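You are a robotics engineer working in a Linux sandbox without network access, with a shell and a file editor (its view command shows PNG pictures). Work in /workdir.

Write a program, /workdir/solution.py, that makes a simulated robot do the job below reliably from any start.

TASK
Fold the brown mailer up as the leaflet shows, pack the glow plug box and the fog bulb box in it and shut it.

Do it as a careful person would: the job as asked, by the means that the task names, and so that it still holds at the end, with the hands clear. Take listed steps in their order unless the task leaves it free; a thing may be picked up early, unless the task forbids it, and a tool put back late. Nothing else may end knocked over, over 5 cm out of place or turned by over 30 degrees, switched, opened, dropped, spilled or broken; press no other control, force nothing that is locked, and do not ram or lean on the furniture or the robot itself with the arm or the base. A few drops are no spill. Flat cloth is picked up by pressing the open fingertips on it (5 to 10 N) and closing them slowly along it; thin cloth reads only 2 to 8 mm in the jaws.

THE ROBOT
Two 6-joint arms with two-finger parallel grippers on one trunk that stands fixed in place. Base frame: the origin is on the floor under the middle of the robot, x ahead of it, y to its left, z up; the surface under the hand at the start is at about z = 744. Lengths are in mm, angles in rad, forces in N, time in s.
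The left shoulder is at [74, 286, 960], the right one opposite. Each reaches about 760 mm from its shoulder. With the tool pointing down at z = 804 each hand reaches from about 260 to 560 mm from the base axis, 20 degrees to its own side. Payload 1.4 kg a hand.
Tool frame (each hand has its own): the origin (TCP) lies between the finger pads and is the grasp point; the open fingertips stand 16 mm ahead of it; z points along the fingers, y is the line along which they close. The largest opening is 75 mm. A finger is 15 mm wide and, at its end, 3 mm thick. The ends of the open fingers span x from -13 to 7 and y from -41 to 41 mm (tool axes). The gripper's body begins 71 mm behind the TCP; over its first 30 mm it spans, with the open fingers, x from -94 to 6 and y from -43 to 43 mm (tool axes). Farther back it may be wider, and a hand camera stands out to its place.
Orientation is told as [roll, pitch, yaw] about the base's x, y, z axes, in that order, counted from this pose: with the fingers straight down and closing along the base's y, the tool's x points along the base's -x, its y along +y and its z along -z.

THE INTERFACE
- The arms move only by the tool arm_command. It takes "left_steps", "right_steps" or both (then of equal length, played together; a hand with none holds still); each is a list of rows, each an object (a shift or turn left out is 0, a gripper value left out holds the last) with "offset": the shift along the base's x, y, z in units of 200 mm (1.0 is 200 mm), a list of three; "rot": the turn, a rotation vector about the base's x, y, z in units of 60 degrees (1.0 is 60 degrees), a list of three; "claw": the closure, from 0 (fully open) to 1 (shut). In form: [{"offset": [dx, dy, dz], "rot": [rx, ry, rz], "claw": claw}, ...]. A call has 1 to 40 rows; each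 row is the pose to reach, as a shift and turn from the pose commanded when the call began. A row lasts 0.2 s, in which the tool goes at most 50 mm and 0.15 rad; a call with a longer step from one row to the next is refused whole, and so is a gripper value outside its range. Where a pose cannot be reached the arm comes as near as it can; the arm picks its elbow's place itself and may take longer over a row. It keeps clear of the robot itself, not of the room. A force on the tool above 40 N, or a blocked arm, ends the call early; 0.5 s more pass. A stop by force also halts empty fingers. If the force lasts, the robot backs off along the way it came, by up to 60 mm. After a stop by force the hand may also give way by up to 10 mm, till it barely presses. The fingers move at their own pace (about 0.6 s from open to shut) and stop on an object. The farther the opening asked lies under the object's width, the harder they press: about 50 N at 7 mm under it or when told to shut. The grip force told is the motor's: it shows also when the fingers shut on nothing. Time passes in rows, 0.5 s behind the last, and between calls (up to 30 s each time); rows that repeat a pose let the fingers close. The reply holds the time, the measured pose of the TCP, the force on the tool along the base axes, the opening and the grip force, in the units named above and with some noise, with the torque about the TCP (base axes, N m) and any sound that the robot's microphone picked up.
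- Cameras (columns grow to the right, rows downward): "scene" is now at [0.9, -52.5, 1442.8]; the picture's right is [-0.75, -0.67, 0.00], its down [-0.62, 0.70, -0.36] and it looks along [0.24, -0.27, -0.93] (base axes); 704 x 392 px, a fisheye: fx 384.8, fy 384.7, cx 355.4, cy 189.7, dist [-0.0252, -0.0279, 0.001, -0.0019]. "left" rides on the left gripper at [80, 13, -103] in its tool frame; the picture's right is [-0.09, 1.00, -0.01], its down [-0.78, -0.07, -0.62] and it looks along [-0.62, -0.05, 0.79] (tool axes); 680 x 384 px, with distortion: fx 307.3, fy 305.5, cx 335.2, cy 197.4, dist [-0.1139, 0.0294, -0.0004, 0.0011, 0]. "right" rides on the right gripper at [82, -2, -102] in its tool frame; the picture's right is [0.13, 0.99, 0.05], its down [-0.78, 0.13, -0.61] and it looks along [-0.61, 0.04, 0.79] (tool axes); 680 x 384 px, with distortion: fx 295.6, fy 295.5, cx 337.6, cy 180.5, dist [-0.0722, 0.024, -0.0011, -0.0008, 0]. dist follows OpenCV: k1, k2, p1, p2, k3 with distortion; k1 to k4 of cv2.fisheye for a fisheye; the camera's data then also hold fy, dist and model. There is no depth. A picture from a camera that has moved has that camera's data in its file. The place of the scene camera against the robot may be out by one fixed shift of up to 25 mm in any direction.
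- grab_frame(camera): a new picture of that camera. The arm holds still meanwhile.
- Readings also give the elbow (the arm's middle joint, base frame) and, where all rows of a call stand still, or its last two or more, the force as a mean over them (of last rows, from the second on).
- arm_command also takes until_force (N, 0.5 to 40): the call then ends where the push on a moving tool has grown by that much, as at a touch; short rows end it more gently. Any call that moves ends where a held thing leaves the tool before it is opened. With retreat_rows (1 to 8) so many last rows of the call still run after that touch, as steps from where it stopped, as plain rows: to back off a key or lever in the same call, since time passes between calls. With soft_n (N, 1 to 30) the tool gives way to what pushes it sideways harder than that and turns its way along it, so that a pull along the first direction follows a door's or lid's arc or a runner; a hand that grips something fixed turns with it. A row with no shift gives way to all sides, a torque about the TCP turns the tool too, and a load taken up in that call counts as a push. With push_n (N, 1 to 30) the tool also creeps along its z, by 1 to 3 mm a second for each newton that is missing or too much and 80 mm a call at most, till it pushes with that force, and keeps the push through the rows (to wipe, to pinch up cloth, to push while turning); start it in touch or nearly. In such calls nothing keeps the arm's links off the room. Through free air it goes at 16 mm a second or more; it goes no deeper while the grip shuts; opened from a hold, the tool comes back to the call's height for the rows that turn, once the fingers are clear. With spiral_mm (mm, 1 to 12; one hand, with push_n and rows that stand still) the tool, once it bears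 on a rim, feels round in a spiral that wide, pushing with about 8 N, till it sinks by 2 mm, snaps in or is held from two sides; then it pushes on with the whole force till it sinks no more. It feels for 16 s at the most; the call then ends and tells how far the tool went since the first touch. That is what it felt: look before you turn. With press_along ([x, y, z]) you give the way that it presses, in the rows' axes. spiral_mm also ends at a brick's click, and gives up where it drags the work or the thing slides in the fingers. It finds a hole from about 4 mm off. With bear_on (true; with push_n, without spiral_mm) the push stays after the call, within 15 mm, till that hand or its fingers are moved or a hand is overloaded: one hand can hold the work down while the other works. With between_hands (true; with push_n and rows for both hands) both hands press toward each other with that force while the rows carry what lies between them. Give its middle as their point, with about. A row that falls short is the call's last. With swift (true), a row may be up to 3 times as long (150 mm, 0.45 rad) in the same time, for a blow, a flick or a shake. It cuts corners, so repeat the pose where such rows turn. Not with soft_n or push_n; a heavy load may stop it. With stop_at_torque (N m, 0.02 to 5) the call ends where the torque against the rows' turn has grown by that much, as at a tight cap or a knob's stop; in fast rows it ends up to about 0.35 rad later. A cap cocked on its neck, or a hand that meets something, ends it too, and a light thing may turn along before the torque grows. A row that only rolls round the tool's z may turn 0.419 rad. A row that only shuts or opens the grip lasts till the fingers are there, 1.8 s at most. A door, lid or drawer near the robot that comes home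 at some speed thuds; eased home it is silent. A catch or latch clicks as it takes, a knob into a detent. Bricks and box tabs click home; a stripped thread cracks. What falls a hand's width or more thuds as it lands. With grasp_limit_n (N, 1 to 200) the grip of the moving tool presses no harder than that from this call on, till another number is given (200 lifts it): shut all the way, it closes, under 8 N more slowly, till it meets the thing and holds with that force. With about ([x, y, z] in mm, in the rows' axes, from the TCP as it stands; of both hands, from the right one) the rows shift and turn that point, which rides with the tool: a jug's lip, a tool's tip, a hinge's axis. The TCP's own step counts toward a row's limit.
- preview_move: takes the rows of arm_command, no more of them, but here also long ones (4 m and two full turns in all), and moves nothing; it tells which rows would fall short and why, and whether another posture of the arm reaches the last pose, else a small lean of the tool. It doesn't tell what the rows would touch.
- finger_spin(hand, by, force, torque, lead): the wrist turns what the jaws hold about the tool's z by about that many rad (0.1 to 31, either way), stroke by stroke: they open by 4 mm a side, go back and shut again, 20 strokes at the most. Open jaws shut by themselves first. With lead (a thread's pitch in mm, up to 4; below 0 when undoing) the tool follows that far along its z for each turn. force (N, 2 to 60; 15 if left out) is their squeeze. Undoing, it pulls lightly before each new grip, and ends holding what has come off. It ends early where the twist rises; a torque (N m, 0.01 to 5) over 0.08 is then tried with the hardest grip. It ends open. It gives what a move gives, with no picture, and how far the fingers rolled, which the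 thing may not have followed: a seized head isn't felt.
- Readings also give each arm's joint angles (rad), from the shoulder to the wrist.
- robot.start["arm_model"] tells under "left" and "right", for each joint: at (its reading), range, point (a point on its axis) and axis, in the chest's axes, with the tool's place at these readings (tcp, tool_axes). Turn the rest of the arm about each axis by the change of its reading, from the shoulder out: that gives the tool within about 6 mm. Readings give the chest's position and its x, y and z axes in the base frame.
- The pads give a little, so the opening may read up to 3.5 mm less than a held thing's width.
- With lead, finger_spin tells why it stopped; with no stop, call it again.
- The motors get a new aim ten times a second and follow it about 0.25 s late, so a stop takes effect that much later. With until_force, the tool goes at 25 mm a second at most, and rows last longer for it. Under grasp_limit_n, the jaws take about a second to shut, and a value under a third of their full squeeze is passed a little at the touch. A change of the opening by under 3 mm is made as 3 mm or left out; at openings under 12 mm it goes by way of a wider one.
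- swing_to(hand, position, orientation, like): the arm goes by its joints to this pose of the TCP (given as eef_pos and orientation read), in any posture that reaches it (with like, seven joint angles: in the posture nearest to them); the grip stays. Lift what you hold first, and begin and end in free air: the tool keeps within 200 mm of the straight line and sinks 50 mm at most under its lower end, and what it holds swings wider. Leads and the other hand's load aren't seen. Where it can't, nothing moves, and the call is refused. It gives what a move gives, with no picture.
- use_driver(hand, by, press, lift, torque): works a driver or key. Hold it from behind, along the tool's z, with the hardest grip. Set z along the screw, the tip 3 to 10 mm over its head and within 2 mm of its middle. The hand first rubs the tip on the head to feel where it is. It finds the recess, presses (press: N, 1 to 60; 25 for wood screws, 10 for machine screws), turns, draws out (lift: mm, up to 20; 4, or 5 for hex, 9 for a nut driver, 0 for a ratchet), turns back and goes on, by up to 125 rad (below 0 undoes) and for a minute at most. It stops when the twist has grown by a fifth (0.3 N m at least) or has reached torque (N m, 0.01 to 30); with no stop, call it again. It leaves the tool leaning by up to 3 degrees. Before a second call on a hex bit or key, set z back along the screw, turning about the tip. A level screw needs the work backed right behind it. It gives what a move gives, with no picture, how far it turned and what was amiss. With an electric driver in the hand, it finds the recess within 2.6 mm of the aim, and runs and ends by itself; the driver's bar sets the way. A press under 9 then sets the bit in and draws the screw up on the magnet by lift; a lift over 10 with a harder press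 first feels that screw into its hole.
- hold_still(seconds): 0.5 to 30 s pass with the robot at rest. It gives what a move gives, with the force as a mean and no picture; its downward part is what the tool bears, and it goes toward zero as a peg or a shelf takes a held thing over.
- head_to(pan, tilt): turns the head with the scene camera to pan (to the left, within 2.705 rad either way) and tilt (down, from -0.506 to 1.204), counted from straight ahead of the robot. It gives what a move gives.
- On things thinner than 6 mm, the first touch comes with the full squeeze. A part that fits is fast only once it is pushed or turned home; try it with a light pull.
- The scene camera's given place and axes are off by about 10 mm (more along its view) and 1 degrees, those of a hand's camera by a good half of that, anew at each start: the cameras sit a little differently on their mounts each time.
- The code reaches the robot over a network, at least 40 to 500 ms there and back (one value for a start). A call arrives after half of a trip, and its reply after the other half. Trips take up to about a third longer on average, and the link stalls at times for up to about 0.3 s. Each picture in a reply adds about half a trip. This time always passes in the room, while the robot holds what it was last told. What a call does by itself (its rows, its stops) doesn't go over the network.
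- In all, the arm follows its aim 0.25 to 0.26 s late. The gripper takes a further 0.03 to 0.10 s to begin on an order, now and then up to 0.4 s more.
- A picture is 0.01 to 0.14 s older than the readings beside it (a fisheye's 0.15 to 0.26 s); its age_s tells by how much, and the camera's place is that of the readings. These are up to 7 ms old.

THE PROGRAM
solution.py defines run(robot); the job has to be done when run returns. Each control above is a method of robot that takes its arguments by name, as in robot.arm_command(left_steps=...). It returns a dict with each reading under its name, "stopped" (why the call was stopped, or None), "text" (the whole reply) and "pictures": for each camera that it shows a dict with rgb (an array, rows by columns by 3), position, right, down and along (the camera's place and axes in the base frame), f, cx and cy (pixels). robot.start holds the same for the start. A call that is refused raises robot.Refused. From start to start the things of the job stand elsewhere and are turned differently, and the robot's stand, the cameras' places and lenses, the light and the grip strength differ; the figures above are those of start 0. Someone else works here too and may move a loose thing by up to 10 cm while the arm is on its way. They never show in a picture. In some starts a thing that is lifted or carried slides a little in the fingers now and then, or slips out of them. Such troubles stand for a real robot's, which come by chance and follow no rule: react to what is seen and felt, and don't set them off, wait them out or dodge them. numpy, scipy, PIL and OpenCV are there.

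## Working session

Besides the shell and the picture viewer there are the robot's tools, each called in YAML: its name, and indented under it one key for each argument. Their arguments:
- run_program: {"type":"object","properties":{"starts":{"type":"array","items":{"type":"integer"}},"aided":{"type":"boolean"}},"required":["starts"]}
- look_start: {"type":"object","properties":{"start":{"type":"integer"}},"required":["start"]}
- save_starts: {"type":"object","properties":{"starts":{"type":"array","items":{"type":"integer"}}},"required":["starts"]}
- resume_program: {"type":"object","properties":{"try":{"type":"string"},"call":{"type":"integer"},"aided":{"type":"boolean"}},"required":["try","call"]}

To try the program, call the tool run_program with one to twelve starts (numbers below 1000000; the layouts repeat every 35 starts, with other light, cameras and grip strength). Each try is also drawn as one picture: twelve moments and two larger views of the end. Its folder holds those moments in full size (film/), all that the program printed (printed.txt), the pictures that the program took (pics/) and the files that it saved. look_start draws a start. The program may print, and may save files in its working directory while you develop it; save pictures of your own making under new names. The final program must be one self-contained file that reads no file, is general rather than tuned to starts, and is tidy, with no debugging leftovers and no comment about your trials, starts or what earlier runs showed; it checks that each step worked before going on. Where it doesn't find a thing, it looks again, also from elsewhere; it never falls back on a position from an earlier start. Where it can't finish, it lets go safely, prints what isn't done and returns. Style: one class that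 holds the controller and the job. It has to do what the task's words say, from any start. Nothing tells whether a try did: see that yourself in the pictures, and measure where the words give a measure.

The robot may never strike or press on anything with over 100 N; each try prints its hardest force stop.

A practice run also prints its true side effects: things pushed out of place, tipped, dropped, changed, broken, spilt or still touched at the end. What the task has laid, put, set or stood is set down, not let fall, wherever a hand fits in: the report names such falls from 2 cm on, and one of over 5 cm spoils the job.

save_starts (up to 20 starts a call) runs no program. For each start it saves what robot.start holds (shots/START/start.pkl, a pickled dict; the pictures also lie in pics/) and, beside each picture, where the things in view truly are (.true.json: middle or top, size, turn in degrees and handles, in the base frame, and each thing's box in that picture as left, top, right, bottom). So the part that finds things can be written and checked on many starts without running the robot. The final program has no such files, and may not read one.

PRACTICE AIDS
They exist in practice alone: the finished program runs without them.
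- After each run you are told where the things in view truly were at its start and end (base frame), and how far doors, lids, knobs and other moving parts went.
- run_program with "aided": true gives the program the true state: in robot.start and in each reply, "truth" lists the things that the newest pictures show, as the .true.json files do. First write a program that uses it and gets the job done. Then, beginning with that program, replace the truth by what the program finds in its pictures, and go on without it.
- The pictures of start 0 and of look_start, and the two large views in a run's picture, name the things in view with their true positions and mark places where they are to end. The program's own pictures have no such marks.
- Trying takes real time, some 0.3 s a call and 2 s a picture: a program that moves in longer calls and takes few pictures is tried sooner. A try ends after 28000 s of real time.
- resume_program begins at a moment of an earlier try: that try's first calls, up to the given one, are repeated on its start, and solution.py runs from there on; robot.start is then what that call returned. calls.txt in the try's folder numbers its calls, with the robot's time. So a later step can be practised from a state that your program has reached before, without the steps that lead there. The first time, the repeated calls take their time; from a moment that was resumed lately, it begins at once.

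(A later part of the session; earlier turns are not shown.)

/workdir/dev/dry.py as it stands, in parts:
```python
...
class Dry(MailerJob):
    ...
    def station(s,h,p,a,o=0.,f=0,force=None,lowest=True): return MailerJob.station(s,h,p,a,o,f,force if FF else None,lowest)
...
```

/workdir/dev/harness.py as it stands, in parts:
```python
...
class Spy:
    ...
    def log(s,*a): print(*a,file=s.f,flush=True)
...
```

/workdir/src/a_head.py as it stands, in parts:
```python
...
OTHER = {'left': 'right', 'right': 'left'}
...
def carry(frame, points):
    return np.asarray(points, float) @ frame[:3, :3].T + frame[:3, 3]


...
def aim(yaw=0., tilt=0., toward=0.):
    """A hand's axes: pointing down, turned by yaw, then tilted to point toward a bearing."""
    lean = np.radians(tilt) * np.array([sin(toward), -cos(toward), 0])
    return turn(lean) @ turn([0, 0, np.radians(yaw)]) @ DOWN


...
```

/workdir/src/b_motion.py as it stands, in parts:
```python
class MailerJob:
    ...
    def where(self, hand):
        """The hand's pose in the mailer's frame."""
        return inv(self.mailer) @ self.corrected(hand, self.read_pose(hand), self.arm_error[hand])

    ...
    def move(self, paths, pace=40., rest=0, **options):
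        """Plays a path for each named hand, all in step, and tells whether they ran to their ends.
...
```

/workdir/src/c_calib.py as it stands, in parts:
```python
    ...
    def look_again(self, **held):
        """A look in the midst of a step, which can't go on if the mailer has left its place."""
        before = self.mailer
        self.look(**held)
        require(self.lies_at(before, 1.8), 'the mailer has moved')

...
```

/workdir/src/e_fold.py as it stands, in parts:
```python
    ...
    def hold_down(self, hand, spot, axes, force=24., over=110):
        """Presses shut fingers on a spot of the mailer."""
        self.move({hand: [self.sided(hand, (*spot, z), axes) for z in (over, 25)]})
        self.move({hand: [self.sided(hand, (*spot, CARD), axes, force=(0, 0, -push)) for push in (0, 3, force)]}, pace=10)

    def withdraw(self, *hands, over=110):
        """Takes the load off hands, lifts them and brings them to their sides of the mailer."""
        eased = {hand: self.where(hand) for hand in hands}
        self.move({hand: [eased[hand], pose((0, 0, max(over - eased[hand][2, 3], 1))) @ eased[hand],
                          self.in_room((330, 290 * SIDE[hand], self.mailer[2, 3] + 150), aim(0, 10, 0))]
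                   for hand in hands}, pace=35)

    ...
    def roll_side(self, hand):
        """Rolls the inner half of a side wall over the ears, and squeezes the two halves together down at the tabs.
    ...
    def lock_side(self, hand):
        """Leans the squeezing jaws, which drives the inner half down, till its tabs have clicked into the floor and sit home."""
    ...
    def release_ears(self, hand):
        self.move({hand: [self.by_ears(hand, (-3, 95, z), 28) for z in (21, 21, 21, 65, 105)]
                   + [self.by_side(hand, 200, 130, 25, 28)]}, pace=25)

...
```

```bash
cd /workdir; cat tmp/roll.py tmp/st.py tmp/lg.py
```

```text
# table of the first left roll in runs
import sys; sys.path[:0]=['/workdir/dev','/workdir/tmp']
from light import *
import st
from types import SimpleNamespace as NS
def TT(r): return {t['name'].replace('brown mailer','').strip() or 'M':t for t in r.get('truth') or []}
def rows(d,pat,offs,nth=0):
    L=[l for l in open(d+'/log.txt') if re.search(pat,l)]
    if len(L)<=nth: return
    n0=int(L[nth].split()[0]); _,rec,states=st.load(d.split('/')[-1])
    for k in offs:
        j=MailerJob.__new__(MailerJob); j.__dict__.update(pickle.loads(states[n0+k])); j.reading=r=rec[n0+k]; T=TT(r)
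        try: M=j.t2w@pose((0,0,-tpose(T)[2,3]))@tpose(T)
        except Exception: M=np.full((4,4),np.nan)
        yield k,j,r,T,M
if __name__=='__main__':
  import warnings; warnings.simplefilter('ignore')
  for d in sorted(sum((glob.glob(f'/workdir/runs/{r}*') for r in sys.argv[1:]),[])):
    o=[]
    for k,j,r,T,M in rows(d,r' l\(-1?\d 8\d 3\d\)',(0,1,2,3)):
        A=lambda n:'%4.1f'%T[n]['now'] if n in T else '  - '
        p=np.linalg.solve(np.nan_to_num(M) if np.isfinite(M).all() else j.mailer,j.mailer@j.where('left'))[:3,3]
        if k==0: o.append('B%s F%s e%s %s t%s'%tuple(map(A,('back wall','front wall','left back ear','left front ear','left wall top'))))
        if k==1: o.append('t%s w%.1f x%3.0f z%2.0f'%(A('left wall top'),r['left_gripper_width'],p[0],p[2]))
        if k==2: o.append('B%s F%s'%tuple(map(A,('back wall','front wall'))))
        if k==3: o.append('B%s F%s t%s i%s w%.0f z%2.0f c%d'%(*map(A,('back wall','front wall','left wall top','left inner wall')),r['left_gripper_width'],p[2],r['text'].count('click')))
    if o: print(d[-11:].replace('start',''),' | '.join(o))
import sys,glob,pickle,numpy as np
np.set_printoptions(precision=1,suppress=True,linewidth=200)
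def load(run):
    d=sorted(glob.glob(f'/workdir/runs/*{run}*'))[-1]; rec,states=pickle.load(open(d+'/rec.pkl','rb')); return d,{r['n']:r for r in rec},states
def truth(rec,n,name):
    for k in sorted(rec,reverse=True):
        if k<=n:
            for t in rec[k].get('truth') or []:
                if name in t['name']: return k,t
def job(run,n):
    """job state just before the picture call nearest n, with picture() stubbed"""
    import lib; from pic import files
    d,rec,states=load(run); F=files(d); n=min(F,key=lambda k:abs(k-n))
    j=lib.MailerJob.__new__(lib.MailerJob); j.load=None; j.__dict__.update(pickle.loads(states[n-1])); p=lib.load(F[n][0]); j.picture=lambda c:p
    j.reading=[q for k,q in sorted(rec.items()) if k<n and 'left_eef_pos' in q][-1]
    return j,p,F[n][1]
# lg.py run from to : compact log (angles only when changed)
import sys,re,glob,os
d=sorted(glob.glob(f'/workdir/runs/*{sys.argv[1]}*'))[-1]; a,b=(list(map(int,sys.argv[2:4]))+[0,9999][len(sys.argv[2:4]):]); n=0; last={}
def ch(m):
    k,v=m[1],int(m[2])
    if abs(last.get(k,0)-v)<2: return ''
    last[k]=v; return m[0]
def mm(m):
    v=list(map(float,re.split('[ |/]',m[1])))
    if 'M' in last and max(abs(p-q) for p,q in zip(v,last['M']))<2: return ''
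    last['M']=v; return m[0]
for l in open(d+'/log.txt'):
    m=re.match(r'(\d+) ',l); l=l.rstrip()
    if m: n=int(m[1])
    if a<=n<=b and not l.startswith(('  true','at ')):
        if m:
            l=re.sub(r' e\(([^)]*)\)',lambda m:'' if max(abs(float(v)) for v in m[1].split())<float(os.environ.get("E",4.5)) else 'e('+' '.join('%.0f'%float(v) for v in m[1].split())+')',l)
            l=re.sub(r' F\(([^)]*)\)',lambda m:'' if max(abs(float(v)) for v in m[1].split())<6 else m[0][1:],l)
            l=re.sub(r' M\(([^)]*)\)',mm,re.sub(r' (\w+)=(-?\d+)',ch,l)).replace(' w0','')
        print(re.sub(r'\(the readings.*|; the commanded.*|out of reach, approached as far as the arm can|the force on the tool passed|stopped in','',l)[:170])
```

```bash
cd /workdir && python3 tmp/roll.py 080 088 095; python3 tmp/lg.py 095_start60 205 250
```

```text
080_70 B90.0 F87.4 e90.5 91.1 t98.5 | t71.3 w8.6 x -5 z12 | B89.9 F82.6 | B89.9 F83.1 t80.7 i99.8 w13 z 7 c2
080_72 B  -  F86.8 e91.3 92.1 t95.7 | t68.8 w8.3 x -3 z12 | B85.4 F86.3 | B85.5 F86.1 t77.8 i102.7 w11 z 7 c0
080_73 B  -  F86.9 e90.6 91.5 t98.9 | t70.2 w8.7 x -6 z12 | B90.6 F84.5 | B90.7 F83.6 t82.1 i98.4 w13 z 8 c2
080_74 B  -  F86.9 e91.1 93.6 t98.4 | t69.6 w8.5 x -5 z12 | B88.3 F84.3 | B88.4 F82.9 t77.4 i103.1 w11 z 8 c0
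080_76 B89.6 F85.6 e91.2   -  t97.0 | t69.5 w8.4 x -4 z13 | B89.6 F83.7 | B89.8 F83.1 t80.6 i99.9 w12 z 9 c2
080_78 B  -  F86.9 e90.2 91.4 t75.5 | t69.1 w8.3 x -3 z12 | B91.4 F85.3 | B91.5 F84.7 t78.5 i101.9 w13 z 8 c0
088_42 B89.9 F87.1 e90.7 91.4 t98.5 | t70.5 w8.3 x  2 z15 | B89.9 F85.5 | B90.0 F84.7 t87.6 i93.0 w15 z 8 c2
088_44 B  -  F86.8 e91.2 91.5 t67.2 | t63.4 w8.4 x -1 z14 | B91.6 F86.5 | B91.5 F86.4 t68.1 i111.9 w13 z 7 c0
088_45 B  -  F86.9 e90.8 92.2 t71.8 | t67.4 w8.3 x -2 z13 | B91.6 F86.5 | B91.4 F86.1 t73.2 i107.0 w15 z 6 c0
088_48 B91.3 F87.1 e90.0 90.0 t98.2 | t71.0 w8.4 x -1 z14 | B91.2 F85.3 | B91.3 F84.5 t85.8 i94.8 w16 z 9 c2
088_50 B91.5 F86.7 e90.8 90.8 t99.1 | t71.8 w8.4 x -1 z15 | B91.3 F82.8 | B91.5 F83.1 t80.9 i99.6 w16 z 9 c2
088_51 B  -  F87.0 e90.9 90.1 t98.6 | t70.3 w8.5 x -3 z15 | B90.5 F84.4 | B90.7 F83.4 t83.1 i97.5 w17 z 9 c2
088_52 B91.6 F85.1 e91.7 91.0 t73.3 | t67.5 w8.4 x  5 z13 | B91.5 F84.5 | B91.5 F84.2 t80.2 i100.2 w14 z 5 c2
088_53 B91.6 F85.9 e89.8 91.7 t74.2 | t67.6 w8.6 x  6 z15 | B91.6 F85.4 | B91.5 F85.0 t79.1 i101.3 w14 z 6 c0
095_40 B91.6 F89.6 e91.1 94.0 t67.8 | t64.6 w8.4 x -8 z11 | B91.5 F89.2 | B91.4 F88.9 t67.8 i112.0 w16 z 6 c0
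095_47 B  -  F91.1 e90.2 90.1 t98.8 | t70.4 w16.9 x -1 z11 | B88.4 F90.5 | B88.4 F90.0 t73.0 i107.2 w8 z14 c0
095_51 B  -  F91.4 e90.6 90.4 t99.5 | t70.8 w8.5 x -1 z15 | B90.1 F87.7 | B90.2 F86.8 t90.5 i90.1 w16 z 9 c2
095_54 B91.4 F91.6 e89.7   -  t69.2 | t67.5 w8.4 x -2 z13 | B91.2 F91.2 | B91.3 F90.9 t78.3 i102.0 w15 z 7 c0
095_55 B  -  F91.4 e89.7 92.3 t97.7 | t70.3 w8.6 x -1 z15 | B89.8 F89.9 | B89.9 F88.9 t89.1 i91.5 w16 z10 c2
095_56 B90.3 F91.4 e90.5 91.8 t98.4 | t69.8 w8.5 x -2 z13 | B90.2 F91.1 | B90.3 F90.7 t80.1 i100.3 w15 z 7 c2
095_58 B  -  F91.4 e89.9 91.5 t90.9 | t69.0 w8.4 x -1 z14 | B86.1 F91.1 | B86.3 F91.1 t83.0 i97.5 w14 z 6 c2
095_59 B  -  F91.1 e91.1 91.8 t98.5 | t69.0 w8.2 x  1 z14 | B89.4 F90.7 | B89.5 F90.3 t85.2 i95.4 w16 z 6 c2
095_60 B91.7 F91.2 e91.1   -  t66.7 | t66.1 w8.4 x -1 z14 | B91.5 F90.8 | B91.4 F90.4 t70.8 i109.3 w15 z 8 c0
205 l(-57 61 27)e(8 -3 3) w2 M(-1 -11 4|0/1) B=64 F=86 lbe=89 lfe=92 low=36 L=3 rbe=91 rfe=92
206 look (436 -4|1) u0.00 front:87
207 l(-56 61 27) w2 M(-10 -10 2|-0/0) F=91 row=41
208 r(165 -63 138)
209 r(123 -63 161) B=80
210 r(123 -153 162)
211 look (437 -6|1) u0.00 front:90 back:82
212 r(5 -95 56) w28 M(-11 -7 2|-1/0)
213 r(7 -95 21) w28
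214 r(9 -97 21) w28
215 r(9 -97 21) w3
216 r(-34 -108 -18)e(33 9 20)F(-6 -2 26) w3 B=92 rfe=90 row=36
217 r(-10 -100 -4)e(14 3 11)F(-7 -3 14) w2
218 look (438 -6|1) u0.00 back:95
219 l(-57 61 97) w32
220 l(-103 298 150) w32
221 l(2 63 173)
222 l(26 63 177) M(-2 -7 3|-4/0) L=-16
223 l(26 163 177)
224 r(5 -96 8) w2 M(-4 -7 3|-3/0)
225 r(5 -96 10) w2
226 r(5 -96 12) w2 M(-7 -8 3|-2/1)
227 r(5 -96 14) w2
228 look (443 -7|-0) u0.00 back:91 lid:-16
229 l(-8 176 27) M(-14 -8 4|-1/1)
230 l(-8 100 84) liw=3 low=85 lwt=3
231 l(-10 85 31)e(5 -6 5) w38 lbe=91 liw=65 low=90 lwt=67
232 l(-7 95 16) w8 M(-17 -5 4|0/1) liw=114
233 r(-7 -212 127) w28 M(-19 -5 4|-1/1) row=31
234 l(-21 105 1)e(17 -33 7)F(-4 10 23) w15 M(-9 -34 2|0/0) liw=109 lwt=71
235 l(-7 95 16) w8 M(-18 -3 6|-1/0) B=81 F=81 liw=122 lwt=58 L=-14 row=33
236 l(-21 105 1)e(14 -25 9)F(-3 5 24) w17 M(-14 -27 2|-1/0) liw=115 lwt=65
237 l(-7 95 16) w8 M(-18 -4 6|-2/0) liw=123 lwt=56
238 l(-21 105 1)e(14 -25 9)F(-3 4 25) w18 M(-13 -27 2|-1/0) liw=115 lwt=65
239 l(-7 95 16) w8 M(-18 -3 4|-2/0) liw=123 lwt=56
240 l(-21 105 1)e(14 -25 9)F(-2 5 25) w17 M(-12 -27 2|-1/0) liw=115 lwt=65
241 l(-7 95 16) w8 M(-16 -3 5|-1/0) liw=122 lwt=57
242 l(-7 82 98) w75 M(-17 -10 2|0/0) B=76 F=54 lbe=89 liw=68 low=52 lwt=34
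243 l(-115 296 150) w75
SETBACK the tabs of the left wall do not click home
245 l(-216 405 228) w75
246 r(-210 -394 228) w75
247 look (439 -9|0) u0.00 ERR left front ear:8 ERR left back ear:-8 ERR left top:8 ERR left inner:-12 front:49 back:79 lid:-20 lo:50 ro:34 lt:42 li:56
248 l(-108 55 70) w48 M(-13 -8 2|-0/0) lfe=84
249 l(-78 55 34) w3 M(-13 -10 3|-1/0)
250 l(-58 55 39) w3 M(-11 -13 3|-1/1) F=86
```

```bash
cd /workdir && cat dev/dry.py; cat tmp/e.py; cat dev/build.py; sed -n 1,80p dev/harness.py
```

```text
# offline check: python3 dev/dry.py X yaw "folds-dict" "stmt; stmt"
import sys,glob; sys.path[:0]=['/workdir/dev']
exec(''.join(open(f).read() for f in sorted(glob.glob('/workdir/src/[a-y]_*.py'))))
from scipy.spatial import cKDTree
import traceback
def require(*a): pass
def box(x,y,z,st=7): return np.stack(np.meshgrid(*[np.linspace(a,b,max(2,int(abs(b-a)/st)+1)) for a,b in(x,y,z)]),-1).reshape(-1,3)
def cyl(c,r,z): return np.array([[c[0]+r*cos(a),c[1]+r*sin(a),k] for a in range(0,360,20) for k in np.arange(z[0],z[1],7)])
def parts(w,C={}):
    w=int(w/4)*4
    if w not in C:
        f=[]
        for z in np.arange(0,88,5):
            x0=np.interp(z,[0,20,40,60,75,82],[-10,-18,-32,-52,-75,-94]); t=np.interp(z,[0,20,40,60,80],[2.5,9,18,27,37])
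            for sg in(1,-1): f.append(box((x0,7),(sg*w/2,sg*(w/2+t)),(-z,-z)))
        f=np.vstack(f)
        C[w]=dict(finger=f[f[:,2]<-44],body=box((-94,6),(-43,43),(-87,-117)),wrist=cyl((-44,0),30,(-215,-117)),cam=np.vstack([box((68,100),(-22,22),(-112,-145)),box((0,70),(-8,8),(-130,-150))]))
    return C[w]
J5=box((-25,90),(-30,30),(-28,100),10)
def world(h,T,w):
    d={k:carry(T,v) for k,v in parts(w).items()}; q=joints_for(h,T)[0]; W=T[:3,3]-T[:3,:3]@WRIST_TO_TIP
    d['j5']=carry(pose(W,turn([0,0,q[0]])@turn([0,q[1]+q[2]+q[3]-np.pi,0])),J5); return d
PP={}
for k,(_,_,_,o) in PANELS.items():
    g=box((o[:,0].min(),o[:,0].max()),(o[:,1].min(),o[:,1].max()),(1.5,1.5),5)[::2]; PP[k]=g[[cv2.pointPolygonTest(o.astype('f'),tuple(p[:2]),False)>=0 for p in g]]
class Dry(MailerJob):
    def __init__(s,X,yaw,folds):
        s.mailer=flat_pose(X,0,748,yaw); s.folds=dict(folds); s.arm_error={h:np.zeros(18) for h in SIDE}; s.opening={h:OPEN for h in SIDE}
        s.ordered={h:pose((230,400*g,960),aim(30*g)) for h,g in SIDE.items()}; s.calls=[]
    def read_pose(s,h): return s.ordered[h]
    def station(s,h,p,a,o=0.,f=0,force=None,lowest=True): return MailerJob.station(s,h,p,a,o,f,force if FF else None,lowest)
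    def look(s,*a,**k): return True
    def require_card(s,*a): pass
    def workplace(s,*a): return s.mailer
    locked={}; clicks=0
    pics=look
    def play(s,rows,options):
        fr=[f for f in traceback.extract_stack() if f.name not in('play','move','<genexpr>','shift')][-1]
        n=len(next(iter(rows.values()))); full={h:rows.get(h,[(s.ordered[h],s.opening[h])]*n) for h in SIDE}
        s.calls.append((fr.name,list(rows),full,dict(s.folds),s.mailer))
        for h,p in rows.items(): s.ordered[h],s.opening[h]=p[-1]
        s.clicks=2; s.reading={'text':'click','stopped':None,**{h+'_gripper_width':max(s.opening[h],2.) for h in SIDE}}
        return True
    def report(s):
        for i,(name,hands,rows,f0,M) in enumerate(s.calls):
            f1=s.calls[i+1][3] if i+1<len(s.calls) else s.folds; n=len(rows['left']); bad={}
            def note(key,v,lim,k):
                if v<lim and v<bad.get(key,(99,))[0]: bad[key]=(v,k)
            for k in sorted({*range(0,n,2),n-1}):
                for h in hands: note(h[0]+' room',100*joints_for(h,rows[h][k][0])[1],5,k)
                if FF: continue
                W={h:world(h,*rows[h][k]) for h in SIDE}; u=(k+1)/n
                P=panel_poses({p:(1-u)*f0.get(p,0)+u*f1.get(p,0) for p in PANELS}); names=[p for p in PP for _ in PP[p]]
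                tree=cKDTree(np.vstack([carry(M@P[p],PP[p]) for p in PP]))
                note('hands',cKDTree(np.vstack(list(W['left'].values()))).query(np.vstack(list(W['right'].values())),distance_upper_bound=40)[0].min(),28,k)
                for h in SIDE:
                    for part,pts in W[h].items():
                        d,j=tree.query(pts,distance_upper_bound=15)
                        if d.min()<15 and (part,names[j[d.argmin()]])!=('finger','front'): note(f'{h[0]}.{part}~{names[j[d.argmin()]]}',d.min(),10,k)
                        note(f'{h[0]}.{part}~beam',norm(np.maximum(0,np.maximum(pts-[156,360,920],[-100,-360,860]-pts)),axis=1).min(),30,k)
                        note(f'{h[0]}.{part}~table',pts[:,2].min()-748,12,k)
            if bad: print('FF'*FF,i,name,'; '.join(f'{k} {v:.0f}@{r}/{n}' for k,(v,r) in bad.items()))
if __name__=='__main__':
  for X in map(float,sys.argv[1].split(',')):
    print('X',X)
    for FF in (0,1):
        s=Dry(X,float(sys.argv[2]),eval(sys.argv[3])); exec(sys.argv[4]); s.report()
class Dev(MailerJob):
    def main(s):
        h='left'
        def st(*seq): s.move({h:[s.by_side(h,y,13,-lean,push=(0,-12)) for y,lean in seq]},pace=6); T=s.robot.T; log('   ',*['%s %.1f'%(k,T[k]['now']) for k in('back wall','front wall','left wall top','left inner wall') if k in s.robot.fresh],s.clicks,'lean',to_vector(s.where(h)@inv(pose(axes=aim(0,26,0))))[3:]*57.3)
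        st((95,0),(95,0))
        st((110,7),(112,14))
        st((114,20))
        for l in (26,32,38,44): st((115,l),(115,l))
        s.pics('l','s')
# build.py exp.py [try call]  -> solution.py with harness
import sys,glob,pickle,zlib,base64
src=''.join(open(f).read() for f in sorted(glob.glob('/workdir/src/[a-y]_*.py')))
st={}
a=sys.argv[2:]
for run,n in zip(a[::2],map(int,a[1::2])):
    rec,states=pickle.load(open(f'/workdir/runs/{run}/rec.pkl','rb'))
    r=[r for r in rec if r['n']<=n and 'left_eef_pos' in r]
    r=r[-1] if r else None
    st[(run,n)]=(r['time_s'],r['left_eef_pos']+r['right_eef_pos'],base64.b85encode(zlib.compress(states[n])).decode())
open('/workdir/solution.py','w').write(src+open('/workdir/dev/harness.py').read()+f'STATES={st!r}\n'+open(sys.argv[1]).read())
import py_compile; py_compile.compile('/workdir/solution.py',doraise=True)

# ======================= development harness =======================
import pickle, base64, zlib, copy, traceback, time
np.set_printoptions(precision=1,suppress=True,linewidth=220)
SHORT={'front wall':'F','back wall':'B','lid':'L','tuck flap':'T'}
class Spy:
    def __init__(s,robot):
        s.r=robot; s.start=robot.start; s.Refused=robot.Refused; s.n=N0; s.f=open('log.txt','w'); s.T={}; s.rec=[]; s.states={}; s.job=None; s.fresh=[]; s.take(robot.start)
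    def log(s,*a): print(*a,file=s.f,flush=True)
    def take(s,r):
        s.fresh=[]
        for t in r.get('truth',[]) or []:
            k=t['name'].replace('brown mailer','').strip() or 'M'; s.T[k]=t; s.fresh.append(k)
    def ang(s):
        o=''
        if 'M' in s.fresh:
            m=s.T['M']; d=carry(inv(s.job.mailer),m['centre'])-[0,0,1.5]; o='M(%.0f %.0f %.0f|%.0f/%d) '%(*d,(m['yaw']+90-yaw_of(s.job.mailer)+90)%180-90,m['tilt'])
        return o+' '.join(SHORT.get(k,''.join(w[0] for w in k.split()))+'=%.0f'%s.T[k]['now'] for k in sorted(s.fresh) if abs(s.T[k].get('now',0))>1.5 and (SHOW is None or any(w in k for w in SHOW)))
    def save(s):
        if s.job is not None: s.states[s.n]=pickle.dumps({k:v for k,v in s.job.__dict__.items() if k not in('robot','reading')})
    def __getattr__(s,name):
        fn=getattr(s.r,name)
        def call(**kw):
            s.save(); r=fn(**kw); s.n+=1; s.take(r); j=s.job
            s.rec.append(dict({k:v for k,v in r.items() if k!='pictures'},n=s.n,call=name,cam=kw.get('camera')))
            if name=='arm_command':
                j.reading=r; o=[]
                for h in SIDE:
                    if h+'_steps' in kw:
                        st=kw[h+'_steps'][-1]; a=j.ordered[h]; R=turn(np.array(st['rot'])*np.radians(60))@a[:3,:3]
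                        g=inv(j.mailer)@j.corrected(h,pose(a[:3,3]-16*a[:3,2]+200*np.array(st['offset']),R,(0,0,-16)),j.arm_error[h])
                        o.append('%s(%.0f %.0f %.0f) e(%.1f %.1f %.1f) F(%.0f %.0f %.0f) w%.0f'%(h[0],*g[:3,3],*(j.where(h)-g)[:3,3],*r[h+'_wrist_force'],r[h+'_gripper_width']))
                ex=[l[:150] for l in r['text'].split('\n') if not l.startswith(('left_','right_','chest','head','time_s','left joints','right joints','taken','stops so far'))]
                s.log(s.n,*o,s.ang(),*(['!!']+ex if ex else []))
            return r
        return call
def run(robot):
    global N0,FROM
    STATE,N0,FROM='',0,''
    if STATES and robot.start.get('time_s',1)>0:
        r=robot.start; FROM,N0=k=min(STATES,key=lambda k:abs(STATES[k][0]-r['time_s'])+norm(np.subtract(STATES[k][1],list(r['left_eef_pos'])+list(r['right_eef_pos'])))); STATE=STATES[k][2]
    spy=Spy(robot); spy.log('from',FROM,N0)
    if STATE:
        j=Dev.__new__(Dev); j.__dict__.update(pickle.loads(zlib.decompress(base64.b85decode(STATE)))); j.robot=spy; j.reading=robot.start
    else: j=Dev(spy)
    spy.job=j
    global log; log=spy.log
    try: j.main()
    except Exception: spy.log(traceback.format_exc()[-900:])
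    finally:
        spy.save(); spy.log('t=',j.reading.get('time_s')); pickle.dump((spy.rec,spy.states),open('rec.pkl','wb'))
SHOW=None
def true_mailer(s):
    T=s.robot.T; piv={'front wall':-56.5,'back wall':56.5,'left outer wall':98j,'right outer wall':-98j}
    a=[complex(*T['M']['centre'][:2])]; b=[0]; th=[]
    for k in piv:
        if k in s.robot.fresh: a.append(complex(*T[k]['pivot'][:2])); b.append(piv[k]); th.append(complex(*T[k]['axis'][:2])*1j/piv[k]*abs(piv[k]))
    if not th: y=yaw_of(s.mailer); return flat_pose(*T['M']['centre'][:2],0,y+(T['M']['yaw']+180-y)%180-90)
    a=np.array(a);b=np.array(b); t=np.angle(((a-a.mean())*np.conj(b-b.mean())).sum()/1e4+np.mean(th)); c=a.mean()-b.mean()*np.exp(1j*t)
    return flat_pose(c.real,c.imag,0,np.degrees(t))
def sync(s):
    if not hasattr(s,'t2w'): s.t2w=s.mailer@inv(true_mailer(s))
    s.mailer=s.t2w@true_mailer(s)
def pics(s,*c):
    for k in c: s.picture({'s':'scene','l':'left','r':'right'}[k])
MailerJob.sync=sync; MailerJob.pics=pics

LONG={k:{'front':'front wall','back':'back wall','flap':'tuck flap'}.get(k,k.replace('outer','outer wall').replace('inner','inner wall').replace('top','wall top').replace('wing','lid wing')) for k in PANELS}
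real_look=MailerJob.look
def logged_look(s,*a,**k):
    try: real_look(s,*a,**k)
    finally:
        T=s.robot.T; o='%d look (%.0f %.0f|%.0f) u%.2f'%(s.robot.n,*s.mailer[:2,3],yaw_of(s.mailer),s.unlike)
        if 'M' in s.robot.fresh and hasattr(s,'t2w'):
            d=inv(s.t2w@true_mailer(s))@s.mailer; e=[(n,s.angle(n)-T[v]['now']) for n,v in LONG.items() if v in s.robot.fresh]
            if norm(d[:2,3])>3 or abs(yaw_of(d))>1.5: o+=' ERR(%.0f %.0f|%.0f)'%(*d[:2,3],yaw_of(d))
            o+=''.join(' ERR %s:%.0f'%x for x in e if abs(x[1])>7)
        last=getattr(s,'logged',{}); s.logged=dict(s.folds)
        log(o,*['%s:%.0f'%(''.join(w[0] for w in n.split()) if ' ' in n else n,v) for n,v in s.folds.items() if abs(v-last.get(n,0))>2.5 and n not in s.locked])
MailerJob.look=logged_look
```

```bash
cd /workdir && cat > tmp/e.py <<'E'
class Dev(MailerJob):
    def tell(s,*a):
        T=s.robot.T; log('   ',*a,*['%s %.1f'%(k,T[k]['now']) for k in('back wall','front wall','left wall top','left inner wall') if k in s.robot.fresh],s.where('right')[:3,3])
    def ease_ears(s,hand):
        s.hold_down(OTHER[hand], (-15, 20), aim(-90, 22, -90), 20); s.tell()
        tip=s.where(hand)
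        for lift in (0,2,4,6,8,10,12):
            s.move({hand:[s.station(hand,carry(tip,(-1.5,0,0))+(0,0,4),tip[:3,:3],force=(0,0,lift),lowest=False)]},pace=6,rest=2,grasp_limit_n=12); s.tell(lift)
            if s.where(hand)[2,3]>tip[2,3]+4+.2*lift: break
        s.move({hand:[s.where(hand)]},rest=2,grasp_limit_n=200); s.tell()
        s.withdraw(OTHER[hand]); s.tell()
    def main(s):
        s.ease_ears('right')
        s.look_again()
        s.roll_side('left'); s.tell()
        s.release_ears('right')
        s.lock_side('left')
E
python3 dev/dry.py 400,440 0 "{'front':91,'back':91,'lid':-15,'left outer':38,'right outer':38,'left front ear':90,'left back ear':90,'right front ear':90,'right back ear':90}" "s.move({'right':[s.by_ears('right',(-4,95,15))]}); s.hold_down('left',(-15,20),aim(-90,22,-90),20); s.withdraw('left')"; python3 tmp/lg.py 095_start40 297 322; python3 dev/build.py tmp/e.py 095_start60 223 095_start40 309
```

```text
X 400.0
 0 <module> r.finger~right front ear 1@11/12
 1 hold_down r.finger~right front ear 1@2/22; hands 1@18/22
 2 hold_down hands 16@0/6; r.finger~right front ear 1@2/6
 3 withdraw hands 4@2/20; r.finger~right front ear 1@0/20
X 440.0
 0 <module> r.finger~right front ear 1@11/12
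 1 hold_down r.finger~right front ear 1@2/22; hands 0@18/22
 2 hold_down hands 17@0/6; r.finger~right front ear 1@2/6; l.j5~flap 8@2/6
 3 withdraw hands 5@2/20; l.j5~flap 10@0/20; r.finger~right front ear 1@0/20
297 look (417 -4|2) u0.00 ERR(-3 1|0) front:90 back:85
298 r(5 -95 56)e(-5 -0 -1) w28 M(3 1 1|0/0) F=90 lbe=91 lfe=94 low=40 rbe=92 rfe=93 row=39
299 r(7 -95 21) w28
300 r(10 -95 22) w28 B=80
301 r(10 -95 22) w3 rfe=91
302 r(-33 -108 -17)e(33 14 21)F(-3 -1 24) w3 B=92
303 r(-9 -100 -3)e(13 6 10)F(-6 -2 14) w2
304 look (418 -5|1) u0.00 back:96
305 l(-56 61 97)e(-8 -1 -7) w32
306 l(-81 297 150)e(-8 -2 -4) w32 L=6
307 l(2 63 173)e(-9 -1 -6)
308 l(26 63 177)e(-8 -2 -4) M(9 2 1|-2/0) L=-16
309 l(26 163 177)e(-12 -1 -3)
310 r(5 -93 8)F(-2 1 6) w2
311 r(5 -93 10) w2 M(7 3 2|-1/0)
312 r(5 -93 12) w2 M(5 2 2|-1/0)
313 r(5 -93 13) w2
314 r(5 -93 14) w2 M(3 1 2|-0/1)
315 look (419 -8|1) u0.00 back:91 lid:-14
316 l(-7 176 27)e(-8 0 -5) M(1 4 2|0/1)
317 l(-7 100 84)e(-8 3 -7) M(-1 4 2|1/1) liw=2 low=90 lwt=3
318 l(-10 85 31) w38 M(-1 2 1|1/0) liw=70 lwt=68 rbe=90
319 l(-7 95 16)e(-3 -1 -5) w8 lfe=90 liw=115 lwt=65 rbe=92
320 r(-7 -212 127) w28 M(-4 -2 1|0/1)
321 l(-20 104 1)e(9 -30 4)F(-2 7 25) w16 M(5 -27 1|2/0) liw=112 lwt=68 row=32
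322 l(-7 95 16)e(-8 0 -5) w9 M(-8 1 2|-1/0) B=81 F=81 liw=121 lwt=58
```

```bash
cd /workdir && for a in "(-20,25),aim(-90,40,-80)" "(-20,25),aim(-90,45,-90)" "(-10,20),aim(0,32,-35)" "(-10,20),aim(0,26,0)" "(-15,20),aim(-30,30,-50)" "(-15,20),aim(0,24,-30)"; do echo "== $a"; python3 dev/dry.py 400,440 0 "{'front':91,'back':91,'lid':-15,'left outer':38,'right outer':38,'left front ear':90,'left back ear':90,'right front ear':90,'right back ear':90}" "s.move({'right':[s.by_ears('right',(-4,95,15))],'left':[s.behind_flap('left',102,out=100)]}); s.hold_down('left',$a,20); s.withdraw('left')" | sed 's/r.finger~right front ear [0-9@/]*;\?//' | grep -v module | tr '\n' ' '; echo; done
```

```text
== (-20,25),aim(-90,40,-80)
X 400.0  1 hold_down  hands 25@14/18; l.cam~left inner 1@17/18  2 hold_down l.cam~left inner 1@2/6;   3 withdraw l.cam~left inner 1@0/20;  X 440.0  1 hold_down  l.cam~left inner 1@17/18  2 hold_down l.cam~left inner 1@2/6;   3 withdraw l.cam~left inner 1@0/20;  
== (-20,25),aim(-90,45,-90)
X 400.0  1 hold_down  l.cam~left inner 1@16/17  2 hold_down l.cam~left inner 0@2/6;   3 withdraw l.body~front 9@0/20; l.cam~left inner 1@0/20;  X 440.0  1 hold_down  l.cam~left inner 1@16/17  2 hold_down l.cam~left inner 1@2/6;   3 withdraw l.body~front 10@0/20; l.cam~left inner 1@0/20;  
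== (-10,20),aim(0,32,-35)
X 400.0  1 hold_down  hands 24@8/12  2 hold_down hands 22@4/6;   3 withdraw hands 21@0/13; l.body~front 10@0/13;  X 440.0  1 hold_down   2 hold_down  hands 27@4/6  3 withdraw hands 27@0/14; l.body~front 9@0/14;  
== (-10,20),aim(0,26,0)
X 400.0  1 hold_down  hands 1@13/14  2 hold_down hands 1@4/6;   3 withdraw hands 2@0/13;  X 440.0  1 hold_down  hands 0@10/14  2 hold_down hands 1@0/6;   3 withdraw hands 1@0/14;  
== (-15,20),aim(-30,30,-50)
X 400.0  1 hold_down  hands 10@10/13  2 hold_down hands 24@2/6;   3 withdraw hands 10@2/13;  X 440.0  1 hold_down  hands 11@10/13  2 hold_down   3 withdraw  hands 11@2/14 
== (-15,20),aim(0,24,-30)
X 400.0  1 hold_down  hands 14@12/13  2 hold_down hands 11@4/6;   3 withdraw hands 12@0/13;  X 440.0  1 hold_down  hands 18@12/13  2 hold_down hands 15@2/6;   3 withdraw hands 17@0/14;  
```

```bash
cd /workdir && for a in "(-5,25),aim(0,34,-45)" "(-5,25),aim(-15,36,-50)" "(-5,25),aim(-10,38,-45)"; do echo "== $a"; python3 dev/dry.py 400,440 0 "{'front':91,'back':91,'lid':-15,'left outer':38,'right outer':38,'left front ear':90,'left back ear':90,'right front ear':90,'right back ear':90}" "s.move({'right':[s.by_ears('right',(-4,95,15))],'left':[s.behind_flap('left',102,out=100)]}); s.hold_down('left',$a,20); s.withdraw('left')" | sed 's/r.finger~right front ear [0-9@/]*;\?//' | grep -v module | tr '\n' ' '; echo; done
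```

```text
== (-5,25),aim(0,34,-45)
X 400.0  1 hold_down   2 hold_down  l.finger~left front ear 10@4/6  3 withdraw l.finger~left front ear 5@0/13; l.body~front 8@0/13;  X 440.0  1 hold_down   2 hold_down  l.finger~left front ear 10@4/6  3 withdraw l.finger~left front ear 6@0/14; l.body~front 8@0/14;  
== (-5,25),aim(-15,36,-50)
X 400.0  1 hold_down   2 hold_down  l.finger~left front ear 7@4/6  3 withdraw l.finger~left front ear 4@0/13;  X 440.0  1 hold_down   2 hold_down  l.finger~left front ear 7@4/6  3 withdraw l.finger~left front ear 4@0/14;  
== (-5,25),aim(-10,38,-45)
X 400.0  1 hold_down   2 hold_down  l.finger~left front ear 7@4/6  3 withdraw l.finger~left front ear 1@0/13; l.body~front 8@0/13;  X 440.0  1 hold_down   2 hold_down  l.finger~left front ear 7@4/6  3 withdraw l.finger~left front ear 2@0/14; l.body~front 9@0/14;  
```

```bash
cd /workdir && sed -i 's/(-15, 20), aim(-90, 22, -90), 20/(-5, 22), aim(0, 34, -42), 20/' tmp/e.py && python3 dev/build.py tmp/e.py 095_start60 223 095_start40 309
```

```text
(no output)
```

resume_program:
  try: "095_start60"
  call: 223
  aided: true

```text
start 60: the program ran to its end; ended at 638 s after 22 calls; force stops 0; side effects: none; picture: runs/098_start60/film.png
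truly, at the start (base frame, mm): brown mailer middle [363.0, 59.0, 735.0], turned -44.0 degrees; glow plug box middle [365.0, 366.0, 747.0], turned -4.0 degrees; brown mailer inside top [366.0, 62.0, 737.0], turned -44.0 degrees; fog bulb box middle [421.0, -236.0, 749.0], turned -159.0 degrees; brown mailer front wall middle [305.0, 0.0, 735.0], turned to 0.0 degrees (shut 90.0, open 0.0); brown mailer left front ear middle [220.0, 84.0, 735.0], turned to -0.0 degrees (shut 90.0, open 0.0); brown mailer right front ear middle [392.0, -83.0, 735.0], turned to -0.0 degrees (shut 90.0, open 0.0); brown mailer left back ear middle [334.0, 201.0, 735.0], turned to 0.0 degrees (shut 90.0, open 0.0); brown mailer left lid wing middle [402.0, 252.0, 735.0], turned to 0.0 degrees (shut 90.0, open 0.0); brown mailer left outer wall middle [273.0, 146.0, 735.0], turned to -0.0 degrees (shut 90.0, open 0.0); brown mailer right outer wall middle [452.0, -28.0, 735.0], turned to -0.0 degrees (shut 90.0, open 0.0); brown mailer left wall top middle [252.0, 167.0, 735.0], turned to 0.0 degrees (shut 90.0, open 0.0); brown mailer left inner wall middle [231.0, 187.0, 735.0], turned to 0.0 degrees (shut 90.0, open 0.0); brown mailer right wall top middle [474.0, -49.0, 735.0], turned to 0.0 degrees (shut 90.0, open 0.0); brown mailer back wall middle [421.0, 119.0, 735.0], turned to -0.0 degrees (shut 90.0, open 0.0); brown mailer right inner wall middle [495.0, -69.0, 735.0], turned to 0.0 degrees (shut 90.0, open 0.0)
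truly, at the end (base frame, mm): brown mailer middle [430.0, -9.0, 735.0], turned -93.0 degrees; glow plug box middle [351.0, 385.0, 747.0], turned -1.0 degrees; brown mailer inside top [434.0, -9.0, 737.0], turned -93.0 degrees; fog bulb box middle [349.0, -397.0, 749.0], turned 179.0 degrees; brown mailer right inner wall middle [422.0, -179.0, 783.0], turned to 1.0 degrees (shut 90.0, open 0.0); brown mailer right wall top middle [423.0, -155.0, 766.0], turned to 1.0 degrees (shut 90.0, open 0.0); brown mailer right lid wing middle [499.0, -118.0, 842.0], turned to 0.1 degrees (shut 90.0, open 0.0); brown mailer right outer wall middle [425.0, -130.0, 750.0], turned to 32.8 degrees (shut 90.0, open 0.0); brown mailer right front ear middle [392.0, -102.0, 762.0], turned to 91.1 degrees (shut 90.0, open 0.0); brown mailer right back ear middle [458.0, -105.0, 761.0], turned to 91.0 degrees (shut 90.0, open 0.0); brown mailer lid middle [503.0, -12.0, 841.0], turned to -14.3 degrees (shut 90.0, open 0.0); brown mailer tuck flap middle [525.0, -13.0, 916.0], turned to -1.3 degrees (shut 90.0, open 0.0); brown mailer front wall middle [372.0, -6.0, 762.0], turned to 86.6 degrees (shut 90.0, open 0.0); brown mailer back wall middle [487.0, -12.0, 762.0], turned to 88.2 degrees (shut 90.0, open 0.0); brown mailer left wall top middle [435.0, 86.0, 788.0], turned to 90.2 degrees (shut 90.0, open 0.0); brown mailer left outer wall middle [435.0, 90.0, 762.0], turned to 89.4 degrees (shut 90.0, open 0.0)
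truly, parts that move: brown mailer front wall turns from 90 (shut) to 0 (open) degrees: 0 at the start, 0 to 92.1 on the way, 86.6 at the end; brown mailer left front ear turns from 90 (shut) to 0 (open) degrees: -0 at the start, -0 to 172 on the way, 89.5 at the end; brown mailer right front ear turns from 90 (shut) to 0 (open) degrees: -0 at the start, -0 to 172 on the way, 91.1 at the end; brown mailer left back ear turns from 90 (shut) to 0 (open) degrees: 0 at the start, -1.3 to 172 on the way, 89.5 at the end; brown mailer left lid wing turns from 90 (shut) to 0 (open) degrees: 0 at the start, 0 to 0.4 on the way, 0.3 at the end; brown mailer left outer wall turns from 90 (shut) to 0 (open) degrees: -0 at the start, -0 to 90.5 on the way, 89.4 at the end; brown mailer right outer wall turns from 90 (shut) to 0 (open) degrees: -0 at the start, -0.1 to 86.8 on the way, 32.8 at the end; brown mailer left wall top turns from 90 (shut) to 0 (open) degrees: 0 at the start, 0 to 98.3 on the way, 90.2 at the end
```

```bash
cd /workdir && python3 tmp/lg.py 098_start60
```

```text
from 095_start60 223
224 l(-6 22 29) M(-3 -7 3|-4/0) B=92 F=92 lbe=89 lfe=92 low=36 rbe=91 rfe=90 row=36
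225 l(-45 62 -27)e(33 -35 29)F(-1 3 25)
    back wall 92.4 front wall 92.1 left wall top 1.2 [  5.9 -95.9   7.3]
226 r(6 -96 11) w3
    0 back wall 92.3 front wall 92.0 left wall top 1.2 [  7.9 -96.    9.6]
227 r(11 -94 15)e(-2 -2 -5) w3
    2 back wall 91.9 front wall 91.6 left wall top 1.2 [  8.8 -96.3  10. ]
228 r(15 -93 18)e(-6 -3 -7) w3
    4 back wall 91.1 front wall 90.7 left wall top 1.2 [  8.7 -95.8  10.9]
229 r(20 -91 22)e(-11 -4 -10) w3 B=90 F=90
    6 back wall 90.4 front wall 90.0 left wall top 1.2 [  8.5 -95.1  11.9]
230 r(24 -90 26)e(-15 -5 -11) w3 B=88 F=87
    8 back wall 87.8 front wall 87.3 left wall top 1.2 [  9.5 -95.   14.6]
231 r(9 -95 15) w2
    back wall 87.6 front wall 87.1 left wall top 1.2 [  8.9 -96.1  13.7]
232 l(-103 298 150) L=-16
    back wall 87.6 front wall 87.1 left inner wall 1.3 [  9.  -96.1  13.9]
233 look (446 -6|-1) u0.00 front:83 back:86 lid:-15 flap:3
234 l(-8 176 27) M(-13 -6 3|-0/0)
235 l(-8 100 84) M(-15 -8 2|1/0) liw=3 low=84 lwt=3 rfe=92
236 l(-10 84 31)e(6 -6 6) w38 M(-15 -10 2|1/0) liw=29 low=90 lwt=98
237 l(-7 95 16)e(6 -2 -1) w9 M(-14 -8 3|1/1) lfe=90 liw=108 lwt=72
    back wall 87.4 front wall 86.9 left wall top 72.1 left inner wall 108.1 [  4.2 -95.8  13.8]
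238 r(-7 -212 127) w28 M(-20 -5 4|-0/1)
239 l(-21 105 0)e(19 -30 8)F(-2 5 24) w16 M(-9 -31 2|-0/0) F=85 liw=91 lwt=89 row=31 !! heard: click, click
240 l(-7 95 16) w9 M(-17 -2 4|-1/1) liw=94 lwt=87
241 l(-21 105 0)e(13 -24 9)F(-2 7 26) w17 M(-14 -26 2|-1/0) F=87 liw=87 lwt=94
242 l(-7 95 16) w9 M(-16 -3 4|-2/1) liw=89 lwt=92 L=-14
243 l(-7 83 98) w75 M(-16 -3 2|-2/0) lwt=90
244 l(-121 294 150) w75 row=33
245 look (442 -1|-2) u0.00 back:89 lbe:90 lo:90 ro:34 lt:88 li:91
t= 637.6
```

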